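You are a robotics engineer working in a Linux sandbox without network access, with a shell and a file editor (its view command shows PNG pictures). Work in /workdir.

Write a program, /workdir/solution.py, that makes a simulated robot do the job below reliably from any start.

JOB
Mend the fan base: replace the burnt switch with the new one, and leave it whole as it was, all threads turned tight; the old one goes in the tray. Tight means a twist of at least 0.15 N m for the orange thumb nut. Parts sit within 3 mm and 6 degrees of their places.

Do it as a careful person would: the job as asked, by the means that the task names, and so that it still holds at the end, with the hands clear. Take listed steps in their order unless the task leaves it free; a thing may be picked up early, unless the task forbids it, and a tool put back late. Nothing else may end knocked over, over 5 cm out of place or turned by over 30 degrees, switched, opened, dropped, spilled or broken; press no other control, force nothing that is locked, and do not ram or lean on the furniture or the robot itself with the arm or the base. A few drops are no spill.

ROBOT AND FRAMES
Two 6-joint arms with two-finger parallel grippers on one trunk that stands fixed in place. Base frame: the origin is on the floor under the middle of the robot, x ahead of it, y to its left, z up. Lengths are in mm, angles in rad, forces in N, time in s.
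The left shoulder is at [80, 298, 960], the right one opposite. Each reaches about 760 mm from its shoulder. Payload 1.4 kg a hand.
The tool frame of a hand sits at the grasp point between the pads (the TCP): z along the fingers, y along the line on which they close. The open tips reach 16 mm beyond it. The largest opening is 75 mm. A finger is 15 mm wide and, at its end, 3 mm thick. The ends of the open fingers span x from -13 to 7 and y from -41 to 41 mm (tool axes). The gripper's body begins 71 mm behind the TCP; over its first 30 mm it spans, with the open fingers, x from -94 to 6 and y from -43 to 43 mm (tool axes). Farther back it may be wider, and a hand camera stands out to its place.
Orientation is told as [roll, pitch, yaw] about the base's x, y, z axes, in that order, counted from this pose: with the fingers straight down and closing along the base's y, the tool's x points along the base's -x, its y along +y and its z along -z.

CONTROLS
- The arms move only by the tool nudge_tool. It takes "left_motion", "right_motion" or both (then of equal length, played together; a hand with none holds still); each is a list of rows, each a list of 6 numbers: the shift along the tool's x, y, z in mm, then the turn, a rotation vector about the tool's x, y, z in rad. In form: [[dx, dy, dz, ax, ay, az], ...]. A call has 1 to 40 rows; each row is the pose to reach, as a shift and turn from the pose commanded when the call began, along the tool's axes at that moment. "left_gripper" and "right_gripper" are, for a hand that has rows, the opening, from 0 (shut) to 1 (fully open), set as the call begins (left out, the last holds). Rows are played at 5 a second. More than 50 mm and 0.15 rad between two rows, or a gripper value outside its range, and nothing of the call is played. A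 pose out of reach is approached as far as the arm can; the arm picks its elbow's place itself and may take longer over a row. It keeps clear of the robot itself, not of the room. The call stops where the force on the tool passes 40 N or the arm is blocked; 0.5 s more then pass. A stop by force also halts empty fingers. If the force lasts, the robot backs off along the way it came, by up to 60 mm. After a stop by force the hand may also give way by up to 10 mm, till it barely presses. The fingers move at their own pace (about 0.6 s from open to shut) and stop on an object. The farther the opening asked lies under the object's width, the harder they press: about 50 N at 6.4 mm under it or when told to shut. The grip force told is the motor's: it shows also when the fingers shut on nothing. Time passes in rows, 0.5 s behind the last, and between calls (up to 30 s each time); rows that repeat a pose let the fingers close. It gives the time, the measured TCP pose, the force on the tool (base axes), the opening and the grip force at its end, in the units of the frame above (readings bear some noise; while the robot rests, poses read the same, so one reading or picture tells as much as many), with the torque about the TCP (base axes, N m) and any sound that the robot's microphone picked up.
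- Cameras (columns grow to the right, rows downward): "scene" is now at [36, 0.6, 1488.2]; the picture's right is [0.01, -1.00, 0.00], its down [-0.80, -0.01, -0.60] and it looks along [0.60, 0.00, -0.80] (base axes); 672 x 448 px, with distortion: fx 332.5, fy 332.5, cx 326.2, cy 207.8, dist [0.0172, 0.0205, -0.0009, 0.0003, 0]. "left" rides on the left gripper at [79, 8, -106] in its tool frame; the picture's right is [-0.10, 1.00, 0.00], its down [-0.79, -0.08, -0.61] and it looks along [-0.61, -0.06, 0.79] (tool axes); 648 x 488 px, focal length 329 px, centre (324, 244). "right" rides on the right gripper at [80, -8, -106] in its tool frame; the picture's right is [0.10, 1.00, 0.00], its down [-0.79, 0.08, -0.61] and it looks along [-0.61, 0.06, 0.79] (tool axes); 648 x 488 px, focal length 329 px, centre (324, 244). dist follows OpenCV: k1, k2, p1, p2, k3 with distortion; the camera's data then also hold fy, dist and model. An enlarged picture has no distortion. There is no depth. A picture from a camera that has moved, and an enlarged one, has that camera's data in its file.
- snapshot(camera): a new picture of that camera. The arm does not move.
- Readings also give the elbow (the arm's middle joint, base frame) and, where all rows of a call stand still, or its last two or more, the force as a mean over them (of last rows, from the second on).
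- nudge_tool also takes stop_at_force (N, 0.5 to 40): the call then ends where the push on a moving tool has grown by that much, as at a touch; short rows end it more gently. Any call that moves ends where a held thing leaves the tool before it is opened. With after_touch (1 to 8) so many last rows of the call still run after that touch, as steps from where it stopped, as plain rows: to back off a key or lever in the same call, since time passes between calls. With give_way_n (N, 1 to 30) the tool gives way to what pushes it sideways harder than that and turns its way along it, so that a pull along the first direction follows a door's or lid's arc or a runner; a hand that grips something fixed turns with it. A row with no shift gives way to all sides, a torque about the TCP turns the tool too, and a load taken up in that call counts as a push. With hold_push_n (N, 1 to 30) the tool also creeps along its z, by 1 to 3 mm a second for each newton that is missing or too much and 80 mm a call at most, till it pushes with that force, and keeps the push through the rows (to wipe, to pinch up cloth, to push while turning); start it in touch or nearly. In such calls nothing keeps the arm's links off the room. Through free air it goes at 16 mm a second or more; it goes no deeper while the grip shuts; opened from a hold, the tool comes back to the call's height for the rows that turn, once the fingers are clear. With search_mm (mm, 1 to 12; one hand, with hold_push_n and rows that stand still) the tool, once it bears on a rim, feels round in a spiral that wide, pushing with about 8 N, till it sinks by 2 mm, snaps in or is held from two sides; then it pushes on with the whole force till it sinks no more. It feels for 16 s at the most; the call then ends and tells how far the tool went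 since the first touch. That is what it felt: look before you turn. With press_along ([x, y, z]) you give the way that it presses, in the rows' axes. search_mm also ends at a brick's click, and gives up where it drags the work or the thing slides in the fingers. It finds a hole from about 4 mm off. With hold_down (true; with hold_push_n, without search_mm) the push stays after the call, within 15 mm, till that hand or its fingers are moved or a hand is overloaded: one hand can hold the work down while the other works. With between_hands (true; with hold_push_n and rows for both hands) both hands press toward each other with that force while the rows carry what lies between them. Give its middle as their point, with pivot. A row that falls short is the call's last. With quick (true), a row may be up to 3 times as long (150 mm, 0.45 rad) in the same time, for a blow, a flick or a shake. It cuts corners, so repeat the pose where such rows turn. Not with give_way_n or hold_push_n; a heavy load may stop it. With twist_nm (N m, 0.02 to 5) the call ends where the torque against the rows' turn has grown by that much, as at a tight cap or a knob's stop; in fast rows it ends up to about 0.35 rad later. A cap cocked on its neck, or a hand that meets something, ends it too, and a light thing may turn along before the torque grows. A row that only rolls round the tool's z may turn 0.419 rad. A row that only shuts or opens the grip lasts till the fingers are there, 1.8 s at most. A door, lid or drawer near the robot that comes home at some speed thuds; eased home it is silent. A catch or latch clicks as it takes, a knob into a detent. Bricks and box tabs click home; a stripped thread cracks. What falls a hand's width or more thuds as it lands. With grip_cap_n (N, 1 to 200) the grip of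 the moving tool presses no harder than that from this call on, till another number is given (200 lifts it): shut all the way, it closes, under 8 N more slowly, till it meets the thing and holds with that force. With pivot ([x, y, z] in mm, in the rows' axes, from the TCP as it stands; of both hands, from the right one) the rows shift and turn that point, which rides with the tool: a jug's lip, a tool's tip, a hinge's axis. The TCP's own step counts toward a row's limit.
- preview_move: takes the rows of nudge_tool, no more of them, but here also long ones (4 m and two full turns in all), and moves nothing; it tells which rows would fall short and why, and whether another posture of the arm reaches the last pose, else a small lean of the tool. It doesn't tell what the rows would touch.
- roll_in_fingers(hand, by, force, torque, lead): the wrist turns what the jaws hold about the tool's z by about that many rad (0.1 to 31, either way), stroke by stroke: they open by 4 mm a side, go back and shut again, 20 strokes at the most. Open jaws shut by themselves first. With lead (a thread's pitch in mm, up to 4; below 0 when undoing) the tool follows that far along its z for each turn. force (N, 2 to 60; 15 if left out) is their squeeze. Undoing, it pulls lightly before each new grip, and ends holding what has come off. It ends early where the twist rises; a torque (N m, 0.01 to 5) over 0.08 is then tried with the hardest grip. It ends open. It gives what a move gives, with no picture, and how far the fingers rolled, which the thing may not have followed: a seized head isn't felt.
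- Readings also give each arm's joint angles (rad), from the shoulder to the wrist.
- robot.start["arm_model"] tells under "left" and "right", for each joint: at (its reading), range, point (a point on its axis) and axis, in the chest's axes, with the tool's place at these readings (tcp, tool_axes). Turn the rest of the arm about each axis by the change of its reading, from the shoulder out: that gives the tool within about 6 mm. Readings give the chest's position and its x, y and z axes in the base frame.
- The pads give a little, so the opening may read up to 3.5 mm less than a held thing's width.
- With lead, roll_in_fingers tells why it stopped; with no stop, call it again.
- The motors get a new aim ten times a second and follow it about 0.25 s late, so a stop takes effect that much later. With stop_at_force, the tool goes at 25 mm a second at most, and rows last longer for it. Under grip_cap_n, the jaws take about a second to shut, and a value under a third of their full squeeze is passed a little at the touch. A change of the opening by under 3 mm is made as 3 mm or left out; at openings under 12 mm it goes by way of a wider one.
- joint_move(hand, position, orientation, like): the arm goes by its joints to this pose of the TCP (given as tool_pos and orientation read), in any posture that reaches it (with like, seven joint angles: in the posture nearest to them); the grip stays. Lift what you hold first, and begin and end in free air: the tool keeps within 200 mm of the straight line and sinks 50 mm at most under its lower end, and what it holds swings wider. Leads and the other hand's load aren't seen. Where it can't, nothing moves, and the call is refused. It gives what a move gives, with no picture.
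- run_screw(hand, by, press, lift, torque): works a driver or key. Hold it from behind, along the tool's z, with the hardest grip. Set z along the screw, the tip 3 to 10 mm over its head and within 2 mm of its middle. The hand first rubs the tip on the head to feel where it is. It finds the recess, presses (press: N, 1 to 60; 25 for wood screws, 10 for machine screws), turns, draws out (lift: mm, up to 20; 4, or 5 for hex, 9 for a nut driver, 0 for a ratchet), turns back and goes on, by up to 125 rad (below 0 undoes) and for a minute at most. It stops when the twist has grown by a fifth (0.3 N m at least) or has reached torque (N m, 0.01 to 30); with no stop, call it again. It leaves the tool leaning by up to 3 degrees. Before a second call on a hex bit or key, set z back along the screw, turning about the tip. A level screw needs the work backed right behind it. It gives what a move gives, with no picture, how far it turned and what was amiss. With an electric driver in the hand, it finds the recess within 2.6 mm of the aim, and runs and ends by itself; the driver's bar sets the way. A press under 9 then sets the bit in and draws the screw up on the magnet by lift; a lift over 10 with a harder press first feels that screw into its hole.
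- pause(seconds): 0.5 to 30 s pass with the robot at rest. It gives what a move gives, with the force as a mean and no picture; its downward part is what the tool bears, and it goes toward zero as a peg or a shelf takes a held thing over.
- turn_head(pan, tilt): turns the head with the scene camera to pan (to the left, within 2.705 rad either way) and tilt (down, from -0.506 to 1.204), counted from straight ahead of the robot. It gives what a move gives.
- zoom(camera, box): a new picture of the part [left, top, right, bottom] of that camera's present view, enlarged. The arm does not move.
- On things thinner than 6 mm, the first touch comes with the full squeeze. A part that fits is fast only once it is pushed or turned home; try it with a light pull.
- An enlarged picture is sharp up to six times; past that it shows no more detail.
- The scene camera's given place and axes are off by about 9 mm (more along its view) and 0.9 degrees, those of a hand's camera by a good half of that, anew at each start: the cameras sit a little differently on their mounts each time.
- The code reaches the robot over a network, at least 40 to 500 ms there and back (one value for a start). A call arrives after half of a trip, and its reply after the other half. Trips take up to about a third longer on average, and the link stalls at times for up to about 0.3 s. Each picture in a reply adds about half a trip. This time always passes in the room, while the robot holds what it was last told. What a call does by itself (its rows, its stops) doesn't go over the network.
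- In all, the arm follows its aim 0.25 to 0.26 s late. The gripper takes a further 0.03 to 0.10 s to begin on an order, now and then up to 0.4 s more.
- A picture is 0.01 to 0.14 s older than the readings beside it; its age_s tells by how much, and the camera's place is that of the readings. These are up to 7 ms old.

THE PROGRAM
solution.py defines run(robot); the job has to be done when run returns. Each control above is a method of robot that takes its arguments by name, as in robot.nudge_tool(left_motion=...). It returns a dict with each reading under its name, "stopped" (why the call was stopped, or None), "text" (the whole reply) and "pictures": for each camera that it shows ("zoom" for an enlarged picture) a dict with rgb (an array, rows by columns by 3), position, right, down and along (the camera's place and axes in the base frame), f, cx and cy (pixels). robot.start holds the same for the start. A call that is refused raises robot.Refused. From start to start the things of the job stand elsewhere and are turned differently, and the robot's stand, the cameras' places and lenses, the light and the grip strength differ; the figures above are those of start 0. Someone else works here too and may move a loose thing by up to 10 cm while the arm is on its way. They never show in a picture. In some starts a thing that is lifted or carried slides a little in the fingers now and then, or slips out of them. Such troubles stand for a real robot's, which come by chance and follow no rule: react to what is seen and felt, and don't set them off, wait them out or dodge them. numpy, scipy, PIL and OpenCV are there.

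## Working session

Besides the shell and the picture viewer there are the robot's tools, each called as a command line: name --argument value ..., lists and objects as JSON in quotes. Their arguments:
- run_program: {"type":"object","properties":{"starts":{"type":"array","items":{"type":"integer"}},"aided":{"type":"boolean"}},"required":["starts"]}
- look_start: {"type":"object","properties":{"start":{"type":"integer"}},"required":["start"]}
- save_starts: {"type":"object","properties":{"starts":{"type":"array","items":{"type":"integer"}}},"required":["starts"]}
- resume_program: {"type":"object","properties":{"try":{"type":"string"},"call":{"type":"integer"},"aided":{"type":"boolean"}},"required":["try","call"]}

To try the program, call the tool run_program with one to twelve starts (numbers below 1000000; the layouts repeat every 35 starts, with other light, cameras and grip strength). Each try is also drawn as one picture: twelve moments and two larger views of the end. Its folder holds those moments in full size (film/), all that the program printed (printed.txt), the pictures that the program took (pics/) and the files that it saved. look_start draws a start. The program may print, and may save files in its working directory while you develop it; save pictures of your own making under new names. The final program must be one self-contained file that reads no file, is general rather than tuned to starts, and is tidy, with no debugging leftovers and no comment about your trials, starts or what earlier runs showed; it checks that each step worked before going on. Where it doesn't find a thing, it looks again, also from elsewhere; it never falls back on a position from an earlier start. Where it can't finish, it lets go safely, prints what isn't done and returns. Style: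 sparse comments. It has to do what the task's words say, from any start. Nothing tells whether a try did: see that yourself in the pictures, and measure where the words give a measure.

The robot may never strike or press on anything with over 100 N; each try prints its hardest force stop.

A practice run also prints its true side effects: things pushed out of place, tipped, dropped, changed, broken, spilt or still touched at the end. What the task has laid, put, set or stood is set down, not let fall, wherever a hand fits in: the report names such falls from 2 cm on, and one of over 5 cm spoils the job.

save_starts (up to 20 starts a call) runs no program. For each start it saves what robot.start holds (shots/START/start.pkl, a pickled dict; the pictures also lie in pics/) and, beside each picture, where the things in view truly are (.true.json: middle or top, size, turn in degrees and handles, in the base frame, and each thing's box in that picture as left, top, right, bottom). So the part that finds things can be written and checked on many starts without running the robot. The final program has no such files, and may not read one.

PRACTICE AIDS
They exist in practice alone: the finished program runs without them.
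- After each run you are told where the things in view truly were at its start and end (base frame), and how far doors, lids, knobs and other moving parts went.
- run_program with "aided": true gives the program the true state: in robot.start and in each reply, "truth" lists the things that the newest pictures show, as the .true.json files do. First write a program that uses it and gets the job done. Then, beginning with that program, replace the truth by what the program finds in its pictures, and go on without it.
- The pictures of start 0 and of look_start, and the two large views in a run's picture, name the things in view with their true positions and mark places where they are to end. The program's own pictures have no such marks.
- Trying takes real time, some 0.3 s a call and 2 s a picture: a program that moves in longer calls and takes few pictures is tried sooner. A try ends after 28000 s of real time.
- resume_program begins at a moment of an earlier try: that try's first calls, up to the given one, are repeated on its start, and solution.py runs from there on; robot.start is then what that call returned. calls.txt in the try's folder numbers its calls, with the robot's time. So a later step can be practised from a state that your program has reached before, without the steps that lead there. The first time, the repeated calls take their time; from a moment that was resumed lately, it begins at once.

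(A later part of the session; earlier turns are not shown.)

```bash
cd /workdir; ls; ls src dev; wc -l src/*.py dev/*.py; cat src/a_geom.py src/b_kin.py
```

```text
dev
pics
runs
shots
solution.py
src
start0
dev:
a.png
b.png
ba.py
devlog.py
exp0.py
exp1.py
fingerpar.pkl
io_.py
kin.py
lib.py
m1.pkl
m1.py
m2.pkl
m2.py
m3.pkl
m3.py
m4.py
m5.py
m6.py
m7.py
main.py
mk.sh
mock.py
models.py
mont.py
scenes0.png
scenes1.png
scenes2.png
summ.py
t1.py
t2.py
t3.py
t4.py
t5.py
t6.py
t7.py
t8.py
vis.py

src:
a_geom.py
b_kin.py
c_vis.py
d_body.py
e_parts.py
f_arm.py
g_room.py
h_plan.py
i_hands.py
j_job.py
   233 src/a_geom.py
   105 src/b_kin.py
   257 src/c_vis.py
   122 src/d_body.py
   167 src/e_parts.py
   165 src/f_arm.py
   319 src/g_room.py
   245 src/h_plan.py
   219 src/i_hands.py
   166 src/j_job.py
    59 dev/ba.py
    86 dev/devlog.py
    31 dev/exp0.py
    36 dev/exp1.py
     8 dev/io_.py
   100 dev/kin.py
   109 dev/lib.py
    15 dev/m1.py
    31 dev/m2.py
    54 dev/m3.py
    23 dev/m4.py
    29 dev/m5.py
    22 dev/m6.py
     8 dev/m7.py
    14 dev/main.py
    77 dev/mock.py
    21 dev/models.py
    12 dev/mont.py
    18 dev/summ.py
    11 dev/t1.py
    23 dev/t2.py
    29 dev/t3.py
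    37 dev/t4.py
    21 dev/t5.py
    28 dev/t6.py
    31 dev/t7.py
     9 dev/t8.py
   209 dev/vis.py
  3149 total
"""Replaces the burnt switch of the fan base. Lengths in mm, angles in rad, poses as 4 x 4 matrices."""
import copy
import itertools

import cv2
import numpy as np
from scipy import ndimage
from scipy.spatial import ConvexHull
from scipy.spatial.transform import Rotation

UP = np.array([0., 0., 1.])
DEG = np.pi / 180


class Trouble(Exception):
    """A step did not work."""


# ---------------------------------------------------------------- geometry

def rot(v):
    return cv2.Rodrigues(np.array(v, float))[0]


def rotvec(R):
    return Rotation.from_matrix(R).as_rotvec()


def rz(a):
    c, s = np.cos(a), np.sin(a)
    return np.array([[c, -s, 0], [s, c, 0], [0, 0, 1.]])


def ry(a):
    c, s = np.cos(a), np.sin(a)
    return np.array([[c, 0, s], [0, 1., 0], [-s, 0, c]])


def rx(a):
    c, s = np.cos(a), np.sin(a)
    return np.array([[1., 0, 0], [0, c, -s], [0, s, c]])


def pose(R=None, p=(0, 0, 0)):
    T = np.eye(4)
    if R is not None:
        T[:3, :3] = R
    T[:3, 3] = p
    return T


def shift(x=0., y=0., z=0.):
    return pose(None, (x, y, z))


def twist(x):
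    return pose(rot(x[3:]), x[:3])


def twists(X):
    T = np.tile(np.eye(4), (len(X), 1, 1))
    T[:, :3, :3], T[:, :3, 3] = Rotation.from_rotvec(X[:, 3:]).as_matrix(), X[:, :3]
    return T


def untwist(T):
    return np.r_[T[:3, 3], rotvec(T[:3, :3])]


def inv(T):
    return pose(T[:3, :3].T, -T[:3, :3].T @ T[:3, 3])


def adjoint(T):
    R, p = T[:3, :3], T[:3, 3]
    return np.block([[R, np.cross(p, R.T).T], [np.zeros((3, 3)), R]])


def spread_about(frame, sigmas):
    """The covariance of a twist whose parts are independent in the given frame."""
    A = adjoint(frame) * sigmas
    return A @ A.T


def apply(T, P):
    return np.asarray(P, float) @ T[:3, :3].T + T[:3, 3]


def unit(v):
    return np.asarray(v, float) / np.linalg.norm(v)


def wrap(a):
    return (a + np.pi) % (2 * np.pi) - np.pi


def heading(T):
    return np.arctan2(T[1, 0] - T[0, 1], T[0, 0] + T[1, 1])


def tilt(T):
    return np.arccos(np.clip(T[2, 2], -1, 1))


def levelled(T):
    return pose(rz(heading(T)), T[:3, 3])


def turned(T, a):
    """The pose turned about the vertical through its own origin."""
    return pose(rz(a) @ T[:3, :3], T[:3, 3])


def raised(T, h):
    return shift(z=h) @ T


def swing(a, b):
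    """The least turn that takes direction a to direction b."""
    axis = np.cross(a, b)
    angle = np.arctan2(np.linalg.norm(axis), a @ b)
    return rot(unit(axis if np.linalg.norm(axis) > 1e-9 else np.cross(a, np.roll(a, 1))) * angle)


def gap(A, B):
    """How far apart two poses are, as a length and an angle."""
    return np.linalg.norm(A[:3, 3] - B[:3, 3]), np.linalg.norm(rotvec(A[:3, :3].T @ B[:3, :3]))


def blend(A, B, t):
    return pose(A[:3, :3] @ rot(rotvec(A[:3, :3].T @ B[:3, :3]) * t), A[:3, 3] + (B[:3, 3] - A[:3, 3]) * t)


def between(A, B, step=20., turn=0.1):
    d, a = gap(A, B)
    n = int(max(1, np.ceil(d / step), np.ceil(a / turn)))
    return [blend(A, B, i / n) for i in range(1, n + 1)]


def span(half, step):
    n = int(np.ceil(half / step - 1e-6))
    return np.arange(-n, n + 1) * step


def grid_moves(xs=(0,), ys=(0,), zs=(0,), turns=(0,)):
    g = np.array(np.meshgrid(xs, ys, zs, turns, indexing='ij'), float).reshape(4, -1)
    M = np.tile(np.eye(4), (g.shape[1], 1, 1))
    M[:, :3, 3] = g[:3].T
    M[:, 0, 0] = M[:, 1, 1] = np.cos(g[3])
    M[:, 1, 0], M[:, 0, 1] = np.sin(g[3]), -np.sin(g[3])
    return M


def outline(hx, hy, z, cut=0., at=(0, 0)):
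    """The corners of a level rectangle, anticlockwise, cut off if so asked."""
    pts = [(hx, hy - cut), (hx - cut, hy), (cut - hx, hy), (-hx, hy - cut)] if cut else [(hx, hy), (-hx, hy)]
    pts = np.r_[pts, np.negative(pts)] + at
    return np.c_[pts, np.full(len(pts), float(z))]


class Solid:
    """A convex body."""

    def __init__(self, corners, planes=None):
        self.corners = np.asarray(corners, float)
        self.planes = np.unique(ConvexHull(self.corners).equations.round(6), axis=0) if planes is None else planes
        self.middle = self.corners.mean(0)
        self.radius = np.linalg.norm(self.corners - self.middle, axis=1).max()

    def at(self, T):
        return Solid(apply(T, self.corners), self.planes @ inv(T))

    def distance(self, P):
        return (P @ self.planes[:, :3].T + self.planes[:, 3]).max(-1)

    def entry(self, eye, rays, slack=0.):
        """After how many of its lengths each ray meets the body; infinite if it misses."""
        a = self.planes[:, :3] @ eye + self.planes[:, 3] - slack
        b = rays @ self.planes[:, :3].T
        t = -a / np.where(np.abs(b) < 1e-9, 1e-9, b)
        enter = np.where(b < 0, t, 0).max(-1)
        return np.where(enter < np.where(b >= 0, t, np.inf).min(-1), enter, np.inf)

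    def hides(self, eye, P, slack=0.):
        return self.entry(eye, P - eye, slack) < 1

    def skin(self, step):
        """Points all over the surface."""
        pts = [self.corners]
        for a, b, c in self.corners[ConvexHull(self.corners).simplices]:
            n = int(np.ceil(max(np.linalg.norm(b - a), np.linalg.norm(c - a), np.linalg.norm(c - b)) / step))
            i, j = np.triu_indices(n + 1)
            pts.append(a + np.outer(i / n, b - a) + np.outer(1 - j / n, c - a))
        pts = np.concatenate(pts)
        return pts[np.unique(np.round(pts / (0.7 * step)), axis=0, return_index=True)[1]]


def block(hx, hy, z0, z1, at=(0, 0), cut=0.):
    return Solid(np.r_[outline(hx, hy, z0, cut, at), outline(hx, hy, z1, cut, at)])


def post(r, z0, z1, at=(0, 0)):
    return block(r, r, z0, z1, at, 0.586 * r)


def prism(r, z0, z1, at=(0, 0), bevel=0., n=16):
    a = np.arange(n) * 2 * np.pi / n
    rings = [(r, z0), (r, z1 - bevel), (r - bevel, z1)] if bevel else [(r, z0), (r, z1)]
    return Solid(np.concatenate([np.c_[at[0] + s * np.cos(a), at[1] + s * np.sin(a), np.full(n, z)] for s, z in rings]))


def rod(a, b, r):
    return post(r, -r / 2, np.linalg.norm(b - a) + r / 2).at(pose(swing(UP, unit(b - a)), a))


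def walls(outer, inner, depth):
    sides = [np.array([outer[i - 1], outer[i], inner[i - 1], inner[i]]) for i in range(len(outer))]
    return [Solid(np.r_[top, top - depth * UP]) for top in sides]


def placed(solids, T):
    return [s.at(T) for s in solids]


def clearance(P, solids, enough=30.):
    """The least distance from the points to the solids, up to enough."""
    best = enough
    middle = (P.min(0) + P.max(0)) / 2
    radius = np.linalg.norm(P.max(0) - middle)
    for s in solids:
        if s.distance(middle) < radius + best:
            best = min(best, s.distance(P).min())
    return best


# ---------------------------------------------------------------- the robot's build

SIDE = {'left': 1., 'right': -1.}
FINGERS_DOWN = np.diag([-1., 1., -1.])
# A nearly straight elbow spoils the force readings, so it stays bent.
Q_LOW = np.array([-1.9, -1.47, 0.58, -1.47, 0.2, -2.])
Q_HIGH = np.array([1.9, 2., 2.9, 1.48, 2.94, 2.])
Q_REST = np.array([-0.8, 0.05, 1.55, 1.35, np.pi / 2, 0.])
UPPER_ARM, FOREARM, FOREARM_ANGLE, WRIST = 264., np.hypot(245, 60), np.arctan2(60, 245), 74.
WRIST_TO_TCP = np.array([44., 0., 166.3])
TOLD_MOUNT = {'left': pose(rot([-0.4962, -0.5473, 1.6021]), [79.47, 7.77, -105.6]),
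              'right': pose(rot([-0.5332, -0.4836, 1.4159]), [79.47, -7.77, -105.6])}


def shoulder(hand):
    return np.array([60., 300. * SIDE[hand], 960.])


def tool_axes(yaw, lean=0.):
    """Fingers down and turned by yaw, with their tips leaning ahead by lean."""
    return rz(yaw) @ ry(-lean) @ FINGERS_DOWN


def arm_points(hand, q):
    """The tool's pose, and the places of the elbow and the two wrist joints."""
    s = SIDE[hand]
    A = rz(-s * q[0])
    rise = np.pi / 2 - q[1]
    fore = rise - q[2] + FOREARM_ANGLE
    pitch = q[1] + q[2] + q[3] - np.pi / 2
    links = np.array([[20 + UPPER_ARM * np.cos(rise), 0, UPPER_ARM * np.sin(rise)],
                      [FOREARM * np.cos(fore), 0, FOREARM * np.sin(fore)],
                      [WRIST * np.cos(pitch), 0, -WRIST * np.sin(pitch)]])
    joints = shoulder(hand) + np.cumsum(links, 0) @ A.T
    R = A @ ry(pitch - np.pi / 2) @ rx(s * (q[4] - np.pi / 2)) @ rz(s * q[5]) @ FINGERS_DOWN
    return pose(R, joints[2] + R @ WRIST_TO_TCP), joints


def forward(hand, q):
    return arm_points(hand, q)[0]


def solve_arm(hand, T, least_bend=0.):
    """The joint angles for one tool pose or many; out of reach, the elbow has its least bend."""
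    s, R = SIDE[hand], T[..., :3, :3]
    w = T[..., :3, 3] - R @ WRIST_TO_TCP - shoulder(hand)
    azimuth = np.arctan2(w[..., 1], w[..., 0])
    c, n = np.cos(azimuth)[..., None], np.sin(azimuth)[..., None]
    ahead, aside, up = c * R[..., 0, :] + n * R[..., 1, :], c * R[..., 1, :] - n * R[..., 0, :], R[..., 2, :]
    pitch = np.arctan2(-up[..., 2], ahead[..., 2])
    x, z = np.hypot(w[..., 0], w[..., 1]) - 20. - WRIST * np.cos(pitch), w[..., 2] + WRIST * np.sin(pitch)
    bend = np.arccos(np.clip((x * x + z * z - UPPER_ARM ** 2 - FOREARM ** 2) / (2 * UPPER_ARM * FOREARM), -1, np.cos(least_bend)))
    lift = np.pi / 2 - np.arctan2(z, x) - np.arctan2(FOREARM * np.sin(bend), UPPER_ARM + FOREARM * np.cos(bend))
    elbow = bend + FOREARM_ANGLE
    hinge = -np.sin(pitch)[..., None] * ahead - np.cos(pitch)[..., None] * up
    return np.stack([-s * azimuth, lift, elbow, pitch - lift - elbow + np.pi / 2,
                     np.pi / 2 + s * np.arcsin(np.clip(aside[..., 2], -1, 1)), s * np.arctan2(hinge[..., 1], hinge[..., 0])], -1)


def jacobian(hand, q):
    """The tool's motion, in its own axes, for each joint's."""
    back = inv(forward(hand, q))
    return np.array([untwist(back @ forward(hand, q + 1e-4 * e)) / 1e-4 for e in np.eye(6)]).T


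# z, the back edge's x, and the thickness
FINGER_PROFILE = [(16., -4.5, 3.), (-10., -30., 7.5), (-34., -55., 17.), (-49., -92., 25.), (-66., -94., 25.)]


def finger_piece(a, b, side):
    return Solid([(x, side * y, z) for z, back, thick in (a, b) for x in (back, 6.5) for y in (0, thick)])


def finger_skin():
    z = np.r_[16:-10:-4, -10:-66:-6]
    heights, backs, thicknesses = np.transpose(FINGER_PROFILE[::-1])
    return np.concatenate([np.c_[x, y, z] for x in (np.interp(z, heights, backs), 6.5 + 0 * z)
                           for y in (np.interp(z, heights, thicknesses), 0 * z)])


FINGER = {side: [finger_piece(a, b, side) for a, b in zip(FINGER_PROFILE, FINGER_PROFILE[1:])] for side in (1, -1)}
FINGER_SKIN = finger_skin()
PALM = [block(50, 45, -101, -62, (-44, 0)), post(32, -170, -101, (-44, 0))]
PALM_SKIN = np.concatenate([s.skin(24) for s in PALM + [block(50, 8, -128, -112, (30, 0))]])
CAMERA_SKIN = block(15, 11, -17, 1).skin(16)


def hand_solids(width):
    return PALM + [s.at(shift(y=side * width / 2)) for side in (1, -1) for s in FINGER[side]]


def hand_skin(hand, width):
    finger = FINGER_SKIN + [0, width / 2, 0]
    return np.concatenate([finger, finger * [1, -1, 1], PALM_SKIN, apply(TOLD_MOUNT[hand], CAMERA_SKIN)])


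def arm_solids(hand, T):
    elbow, hinge, wrist = arm_points(hand, solve_arm(hand, T))[1]
    return [rod(shoulder(hand), elbow, 55), rod(elbow, hinge, 50), rod(hinge, wrist, 45)] + placed(hand_solids(75), T)


SHELF = block(165, 430, 500, 850)
TRUNK = [SHELF, post(50, 850, 1450)] + [post(58, 850, 990, shoulder(hand)[:2]) for hand in SIDE]
```

```bash
cd /workdir; cat src/c_vis.py src/d_body.py
```

```text
# ---------------------------------------------------------------- pictures

LAYERS = {'grey': lambda r, g, b: (r + g + b) / 3, 'dark': lambda r, g, b: -np.maximum(np.maximum(r, g), b),
          'pale': lambda r, g, b: np.minimum(r, b), 'orange': lambda r, g, b: r - b, 'blue': lambda r, g, b: b - r,
          'red': lambda r, g, b: r - g}


def ratio(a, b):
    return (a - b) / (a + b + 8)


TINTS = {'blue': lambda r, g, b: (ratio(b, r) - 0.16) / 0.07,
         'red': lambda r, g, b: (ratio(r, g) - ratio(g, b) - 0.16) / 0.08,
         'orange': lambda r, g, b: np.minimum(ratio(g, b) - 0.28, ratio(r, g) - 0.06) / 0.05,
         'dark': lambda r, g, b: (0.5 - np.maximum(r, b) / np.percentile(g, 85)) / 0.15}


class View:
    """A picture. told is the camera's place as the robot gives it, cam the best estimate of it."""

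    def __init__(self, pic):
        self.rgb = np.ascontiguousarray(pic['rgb'])
        self.f, self.c = float(pic['f']), np.array([pic['cx'], pic['cy']], float) - 0.5
        if pic.get('dist') is not None:
            lens = np.array([[self.f, 0, self.c[0]], [0, pic.get('fy', self.f), self.c[1]], [0, 0, 1]])
            flat = lens.copy()
            flat[1, 1] = self.f
            maps = cv2.initUndistortRectifyMap(lens, np.array(pic['dist'], float), None, flat, self.rgb.shape[1::-1], cv2.CV_32FC1)
            self.rgb = cv2.remap(self.rgb, *maps, cv2.INTER_LINEAR, borderMode=cv2.BORDER_REPLICATE)
        self.h, self.w = self.rgb.shape[:2]
        self.channels = cv2.GaussianBlur(self.rgb.astype(np.float32), (0, 0), 0.7).transpose(2, 0, 1)
        axes = np.c_[pic['right'], pic['down'], pic['along']]
        self.told = pose(Rotation.from_matrix(axes).as_matrix(), pic['position'])
        self.cam = self.told
        self.hand = []
        self.cache = {}

    def project(self, Pc):
        Pc = np.asarray(Pc, float)
        return Pc[..., :2] / np.maximum(Pc[..., 2:], 1.) * self.f + self.c

    def pixel(self, P):
        return self.project(apply(inv(self.cam), P))

    def rays(self, uv):
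        uv = (np.asarray(uv, float) - self.c) / self.f
        return np.concatenate([uv, np.ones(uv.shape[:-1] + (1,))], -1)

    def on_plane(self, uv, z):
        d = self.rays(uv) @ self.cam[:3, :3].T
        return self.cam[:3, 3] + d * ((z - self.cam[2, 3]) / np.minimum(d[..., 2:], -1e-3))

    def inside(self, uv, margin=2):
        return (uv > margin).all(-1) & (uv < np.array([self.w, self.h]) - 1 - margin).all(-1)

    def shows(self, Pc, blockers=()):
        """Which points, given in the camera's frame, are in plain sight."""
        seen = self.inside(self.project(Pc)) & (Pc[:, 2] > 10)
        for s in self.hand:
            seen &= ~s.hides(np.zeros(3), Pc, 0.5)
        for s in blockers:
            seen &= ~s.hides(np.zeros(3), Pc, -0.3)
        return seen

    def box(self, P, margin):
        """The part of the picture to enlarge so that it shows these points, with a margin in mm."""
        Pc = apply(inv(self.cam), P)
        uv, size = self.project(Pc), np.array([self.w, self.h])
        share = (np.ptp(uv, axis=0) + 2 * margin * self.f / max(Pc[:, 2].min(), 50)) / size
        half = size * np.clip(share.max(), 1 / 6, 1) / 2
        middle = np.clip((uv.min(0) + uv.max(0)) / 2, half, size - half)
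        return [int(round(x)) for x in np.r_[middle - half, middle + half]]

    def layer(self, name):
        if name not in self.cache:
            self.cache[name] = LAYERS[name](*self.channels)
        return self.cache[name]

    def tint(self, name):
        """From -1 to 1, how surely each pixel has this colour."""
        if (name,) not in self.cache:
            self.cache[name, ] = np.clip(TINTS[name](*self.channels), -1, 1).astype(np.float32)
        return self.cache[name, ]

    def mask(self, solids, grow=0):
        """The pixels that solids in the room cover."""
        mask = np.zeros((self.h, self.w), np.uint8)
        for s in placed(solids, inv(self.cam)):
            if s.corners[:, 2].min() > 1:
                cv2.fillConvexPoly(mask, cv2.convexHull(self.project(s.corners).round().astype(np.int32)), 1)
            else:
                coarse = np.moveaxis(np.mgrid[0:self.h:4, 0:self.w:4][::-1], 0, 2) + 1.5
                mask |= cv2.resize(np.isfinite(s.entry(np.zeros(3), self.rays(coarse))).astype(np.uint8), (self.w, self.h))
        return cv2.dilate(mask, np.ones((2 * grow + 1,) * 2, np.uint8)) > 0

    def slopes(self, name, blur):
        if (name, blur) not in self.cache:
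            im = cv2.GaussianBlur(self.layer(name), (0, 0), blur)
            g = np.dstack([cv2.Sobel(im, cv2.CV_32F, 1, 0), cv2.Sobel(im, cv2.CV_32F, 0, 1)]) * (blur / 8)
            self.cache[name, blur] = g / (np.linalg.norm(g, axis=2, keepdims=True) + 4)
        return self.cache[name, blur]

    def sample(self, name, uv):
        uv = np.asarray(uv, np.float32)
        flat = uv.reshape(-1, uv.shape[-2], 2)
        return cv2.remap(self.layer(name), flat[..., 0], flat[..., 1], cv2.INTER_LINEAR,
                         borderMode=cv2.BORDER_REPLICATE).reshape(uv.shape[:-1])


class Edges:
    """Points along a thing's edges: place, direction, the side on which the layer is higher, and that layer."""

    def __init__(self):
        self.P, self.D, self.B, self.layer = np.zeros((0, 3)), np.zeros((0, 3)), np.zeros((0, 3)), np.zeros(0, 'U6')

    def add(self, P, D, B, layer):
        self.P = np.r_[self.P, P]
        self.D = np.r_[self.D, np.broadcast_to(D, P.shape)]
        self.B = np.r_[self.B, np.broadcast_to(B, P.shape)]
        self.layer = np.r_[self.layer, np.broadcast_to(layer, len(P))]
        return self

    def line(self, a, b, high=(0, 0, 0), layer='grey', n=8):
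        a, b = np.array(a, float), np.array(b, float)
        t = (np.arange(n)[:, None] + 0.75) / (n + 0.5)
        return self.add(a + (b - a) * t, unit(b - a), np.array(high, float), layer)

    def loop(self, corners, inward, layer='grey', step=4.):
        """A level outline; inward is 1 if the inside is higher, -1 if lower, 0 if it may be either."""
        for a, b in zip(corners, np.roll(corners, -1, 0)):
            self.line(a, b, inward * np.cross(UP, unit(b - a)), layer, max(2, int(np.linalg.norm(b - a) / step + 0.3)))
        return self

    def ring(self, middle, r, inward, layer='grey', n=24):
        a = np.arange(n) * 2 * np.pi / n
        out = np.c_[np.cos(a), np.sin(a), 0 * a]
        return self.add(middle + r * out, np.cross(UP, out), -inward * out, layer)

    def join(self, other, T=np.eye(4)):
        return self.add(apply(T, other.P), other.D @ T[:3, :3].T, other.B @ T[:3, :3].T, other.layer)

    def only(self, keep):
        return Edges().add(self.P[keep], self.D[keep], self.B[keep], self.layer[keep])

    def thinned(self, most):
        return self.only(np.arange(len(self.P)) % (1 + len(self.P) // most) == 0)

    def seen(self, view, T, blockers=()):
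        """The part in plain sight, with the thing at T and the blockers in the camera's frame."""
        return self.only(view.shows(apply(T, self.P), blockers))


def edge_normals(view, e, T):
    Pc = apply(T, e.P)
    t = view.project(Pc + e.D @ T[:3, :3].T * 0.1) - view.project(Pc)
    return np.c_[-t[:, 1], t[:, 0]] / np.maximum(np.linalg.norm(t, axis=1, keepdims=True), 1e-9)


def edge_motion(view, e, T, n):
    """How far each point moves across its edge in the picture for each part of a twist."""
    Pc = apply(T, e.P)
    G = np.c_[n, -(n * Pc[:, :2]).sum(1) / Pc[:, 2]] * (view.f / Pc[:, 2:]) @ T[:3, :3]
    return np.c_[G, np.cross(e.P, G)]


def match_edges(view, e, T, reach):
    """For each point: the best step in the picture within reach, the edge's normal and a weight."""
    Pc, n = apply(T, e.P), edge_normals(view, e, T)
    uv, t = view.project(Pc), n[:, ::-1] * [1, -1]
    sign = np.sign(((view.project(Pc + e.B @ T[:3, :3].T * 0.1) - uv) * n).sum(1))[:, None]
    s = span(np.ceil(reach) + 1, 0.5)
    grid = uv[:, None, None] + span(1.5, 1.5)[:, None, None] * t[:, None, None] + s[:, None] * n[:, None, None]
    profile = np.zeros((len(uv), len(s)))
    for name in set(e.layer):
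        profile[e.layer == name] = view.sample(name, grid[e.layer == name]).mean(1)
    g, s = profile[:, 2:] - profile[:, :-2], s[1:-1]
    g = np.where(sign == 0, np.abs(g), g * sign) * view.inside(uv)[:, None]
    peak = np.zeros_like(g)
    peak[:, 1:-1] = g[:, 1:-1] * ((g[:, 1:-1] >= g[:, :-2]) & (g[:, 1:-1] > g[:, 2:]) & (g[:, 1:-1] > 2))
    i, j = np.arange(len(g)), np.argmax(np.sqrt(np.abs(peak)) * np.exp(-0.5 * (s / reach) ** 2), 1)
    top, j = peak[i, j], np.clip(j, 1, len(s) - 2)
    a, b, c = g[i, j - 1], g[i, j], g[i, j + 1]
    off = s[j] + np.clip(0.25 * (a - c) / np.minimum(a - 2 * b + c, -1e-6), -0.5, 0.5)
    return uv + n * off[:, None], n, top / (top + 8.)


class Fit:
    """Moves a model (T takes it to the camera's frame) onto the picture's edges.

    spread is the covariance of the twist from the pose that was expected."""

    def __init__(self, view, e, T, reaches, spread, expected=None):
        expected = T if expected is None else expected
        stiff = np.linalg.inv(np.diag(np.square(spread)) if np.ndim(spread) == 1 else spread)
        self.T, self.share, self.count, self.info = T, 0., 0, np.zeros((6, 6))
        if len(e.P) < 6:
            return
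        for reach in reaches:
            q, n, w = match_edges(view, e, T, reach)
            scale = max(0.5, reach / 3)
            for _ in range(3):
                r = ((view.project(apply(T, e.P)) - q) * n).sum(1)
                J = edge_motion(view, e, T, n)
                weight = w / (1 + (r / scale) ** 2) ** 2 / (4 * scale ** 2)
                self.info = J.T @ (J * weight[:, None])
                T = T @ twist(np.linalg.solve(self.info + stiff, -J.T @ (weight * r) - stiff @ untwist(inv(expected) @ T)))
        self.good = (np.abs(r) < max(0.8, reaches[-1] / 3)) & (w > 0)
        self.T, self.share, self.count = T, self.good.mean(), int(self.good.sum())


def score_poses(view, e, Ts, blur=1.5):
    """How well the model's edges agree with the picture at each of many poses, from 0 to 1."""
    if len(e.P) == 0:
        return np.zeros(len(Ts))
    scores = []
    P, D, B = (x.astype(np.float32) for x in (e.P, e.D, e.B))
    for chunk in np.array_split(np.asarray(Ts, np.float32), 1 + len(Ts) * max(len(P), 16) // 300000):
        Rt = chunk[:, :3, :3].transpose(0, 2, 1)
        Pc, Dc, Bc = P @ Rt + chunk[:, None, :3, 3], D @ Rt, B @ Rt
        xy = Pc[..., :2] / np.maximum(Pc[..., 2:], 1)
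        t = Dc[..., :2] - xy * Dc[..., 2:]
        n = t[..., ::-1] * np.float32([-1, 1]) / (np.linalg.norm(t, axis=2, keepdims=True) + 1e-9)
        sign = np.sign((n * (Bc[..., :2] - xy * Bc[..., 2:])).sum(2))
        uv = (xy * view.f + view.c).astype(np.float32)
        total = 0
        for name in set(e.layer):
            k = e.layer == name
            s = (cv2.remap(view.slopes(name, blur), uv[:, k, 0], uv[:, k, 1], cv2.INTER_LINEAR) * n[:, k]).sum(2)
            total = total + (np.where(sign[:, k] == 0, s, np.maximum(s * sign[:, k], 0)) ** 2).sum(1)
        scores.append(total / len(P))
    return np.concatenate(scores)


def best_pose(view, e, Ts, blur=1.5):
    return Ts[score_poses(view, e.thinned(120), Ts, blur).argmax()]


def finger_edges(width):
    e = Edges()
    for side in (1, -1):
        flip, out = np.array([1, side, 1]), np.array([0, side, 0])
        for a, b, sign, n in [((5.9, 3.45, 11.9), (5.85, 6.88, -7.1), 1, 10), ((6.23, 8.51, -14.1), (6.21, 19.86, -41.1), 1, 14),
                              ((6.57, 0.03, 16), (-4.64, -0.06, 16), -1, 5), ((-4.64, -0.06, 16), (-17.05, 0, 2.9), -1, 8),
                              ((-17.05, 0, 2.9), (-31.94, 0.94, -14.1), -1, 12)]:
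            e.line(a * flip + out * width / 2, b * flip + out * width / 2, sign * out, n=n)
        e.line((6.57, side * (width / 2 + 0.3), 14.9), (6.57, side * (width / 2 + 2.2), 14.9), UP, n=3)
    return e


def find_mount(view, hand, width):
    """Where a hand's camera truly sits in the tool frame, from the outline of the fingers."""
    e, told = finger_edges(width), inv(TOLD_MOUNT[hand])
    T = best_pose(view, e, grid_moves(span(14, 1), span(14, 1), span(24, 3)) @ told)
    fit = Fit(view, e, T, [4, 3, 2, 2], (8, 8, 8, .007, .007, .007), told)
    return inv(fit.T), fit.share


# ---------------------------------------------------------------- finding shapes in pictures

class Shape:
    """Convex pieces, each with its colour (None: its edges are not looked for), and marks on them."""

    def __init__(self, pieces, step, marks=None):
        self.pieces, self.marks = pieces, marks or Edges()
        self.solids, self.colours = [s for s, _ in pieces], np.array([c or '' for _, c in pieces])
        self.corners = np.concatenate([s.corners for s in self.solids])
        self.middle = (self.corners.min(0) + self.corners.max(0)) / 2
        self.radius = np.linalg.norm(self.corners - self.middle, axis=1).max()
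        rows = []
        for k in np.flatnonzero(self.colours):
            hull = ConvexHull(self.solids[k].corners)
            normals = hull.equations[:, :3]
            for (i, j), other in np.ndenumerate(hull.neighbors):
                if other > i and normals[i] @ normals[other] < 0.999:
                    a, b = hull.points[np.sort(np.delete(hull.simplices[i], j))]
                    n = max(1, round(np.linalg.norm(b - a) / step))
                    rows += [np.r_[a + (b - a) * (m + 0.75) / (n + 0.5), unit(b - a), normals[i], normals[other], k] for m in range(n)]
        self.rows = np.reshape(rows, (-1, 13))

    def edges(self, eye):
        """The outlines, folds and marks that are seen from a point."""
        P, D, N1, N2, owner = np.split(self.rows, [3, 6, 9, 12], 1)
        sight = (eye - P) / np.linalg.norm(eye - P, axis=1, keepdims=True)
        a, b = (sight * N1).sum(1), (sight * N2).sum(1)
        rim = a * b < 0
        fold = (np.minimum(a, b) > 0.2) & ((N1 * N2).sum(1) < 0.6)
        P, D, out, colour, rim = (x[rim | fold] for x in (P, D, N1 + N2, self.colours[owner[:, 0].astype(int)], rim))
        plain = rim & (colour != 'grey')
        for s, c in self.pieces:
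            plain &= ~((colour == c) & np.isfinite(s.entry(eye, P + 0.7 * out - eye)))
        e = Edges().add(P, D, -out * plain[:, None], np.where(plain, colour, 'grey')).join(self.marks)
        return e.only(~np.any([s.hides(eye, e.P, -0.15) for s in self.solids], 0))

    def paint(self, T, rays):
        """The colour that each of the camera's rays meets, with the shape at T in the camera's frame."""
        depth = np.array([s.entry(inv(T)[:3, 3], rays @ T[:3, :3]) for s in self.solids])
        return np.where(np.isfinite(depth.min(0)), self.colours[depth.argmin(0)], '')


def track(view, shape, expected, spread, blockers=()):
    """Fits a shape that is expected at a pose, within the spread; all is in the camera's frame."""
    def edges(T):
        return shape.edges(inv(T)[:3, 3]).seen(view, T, placed(blockers, T @ inv(expected)))

    e = edges(expected)
    if len(e.P) < 12:
        return Fit(view, Edges(), expected, [], spread)
    root = np.linalg.cholesky(spread + 1e-10 * np.eye(6))
    J = edge_motion(view, e, expected, edge_normals(view, e, expected)) @ root
    sizes, modes = np.linalg.eigh(J.T @ J / len(J))
    sizes, modes = np.sqrt(np.maximum(sizes[2:], 1e-6)), root @ modes[:, 2:]
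    step = 1.5
    while np.prod(2 * np.floor(2.5 * sizes / step) + 1) > 5000:
        step *= 1.15
    grid = np.reshape(np.meshgrid(*[span(np.floor(2.5 * s / step), 1) * step / s for s in sizes]), (4, -1)).T
    tries = expected @ twists(grid @ modes.T)
    scores = score_poses(view, e.thinned(140), tries, round(max(1., 0.6 * step), 1)) * np.exp(-0.015 * (grid ** 2).sum(1))
    fine = np.clip(view.f / 600, 1, 1.6)
    fits = []
    for _ in range(3):
        k = scores.argmax()
        rough = Fit(view, edges(tries[k]), tries[k], [2 * step + 3, 1.5 * step + 2, step + 2], 3 * spread, expected)
        fits.append(Fit(view, edges(rough.T), rough.T, np.array([4, 3, 2, 2]) * fine, 2 * spread, expected))
        scores[np.linalg.norm((grid - grid[k]) * sizes, axis=1) < 2.5 * step] = 0
        if fits[-1].share > 0.7:
            break
    return max(fits, key=lambda fit: fit.share * fit.count)


def window(view, shape, T, size, n):
    """A square grid of pixels round a shape, so many of its radii wide."""
    middle = apply(T, shape.middle)
    line = (np.arange(n) - (n - 1) / 2) * size * shape.radius * view.f / middle[2] / n
    return (view.project(middle) + np.dstack(np.meshgrid(line, line))).astype(np.float32)


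def tints_in(view, shape, uv, depth, blockers):
    """The picture's colours on a grid of pixels; 0 where something stands before that depth."""
    clear = view.shows(view.rays(uv).reshape(-1, 3) * depth, blockers).reshape(uv.shape[:2])
    blur = max(0.3, (uv[0, 1, 0] - uv[0, 0, 0]) / 2.5)
    return {c: cv2.remap(cv2.GaussianBlur(view.tint(c), (0, 0), blur), uv, None, cv2.INTER_LINEAR) * clear
            for c in set(shape.colours) & set(TINTS)}


def stencil(painted, colour):
    """Weights that favour the colour where it is painted and its absence just outside."""
    own = (painted == colour).astype(np.float32)
    around = cv2.dilate(own, np.ones((5, 5))) * (painted == '')
    return (own - 0.5 * around) * (0.5 if colour == 'dark' else 1)


def likeness(view, shape, T, blockers=()):
    """From -1 to 1, how well the picture's colours agree with the shape at T."""
    uv = window(view, shape, T, 2.4, 40)
    painted = shape.paint(T, view.rays(uv))
    tints = tints_in(view, shape, uv, apply(T, shape.middle)[2] - 0.5 * shape.radius, blockers)
    pairs = [(stencil(painted, c) * (t != 0), t) for c, t in tints.items()]
    return sum((w * t).sum() for w, t in pairs) / (sum(np.abs(w).sum() for w, _ in pairs) + 10)


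def likely_poses(view, shape, tries, blockers=(), count=4):
    """Slides each of the poses, which share a middle, over the picture's colours, and gives the best few."""
    middle = apply(tries[0], shape.middle)
    uv = window(view, shape, tries[0], 4.8, 56)
    tints = tints_in(view, shape, uv, middle[2] - shape.radius, blockers)
    rays = view.rays(uv[14:42, 14:42])
    found = []
    for T in tries:
        painted = shape.paint(T, rays)
        scores = sum(cv2.matchTemplate(t.astype(np.float32), stencil(painted, c).astype(np.float32), cv2.TM_CCORR) for c, t in tints.items())
        _, score, _, at = cv2.minMaxLoc(scores)
        found.append((score, shift(*(np.array(at) - 14) * 4.8 * shape.radius / 56) @ T))
    best = []
    for _, T in sorted(found, key=lambda pair: -pair[0]):
        if len(best) < count and all(gap(T, other)[1] > 0.4 for other in best):
            best.append(T)
    return best
```

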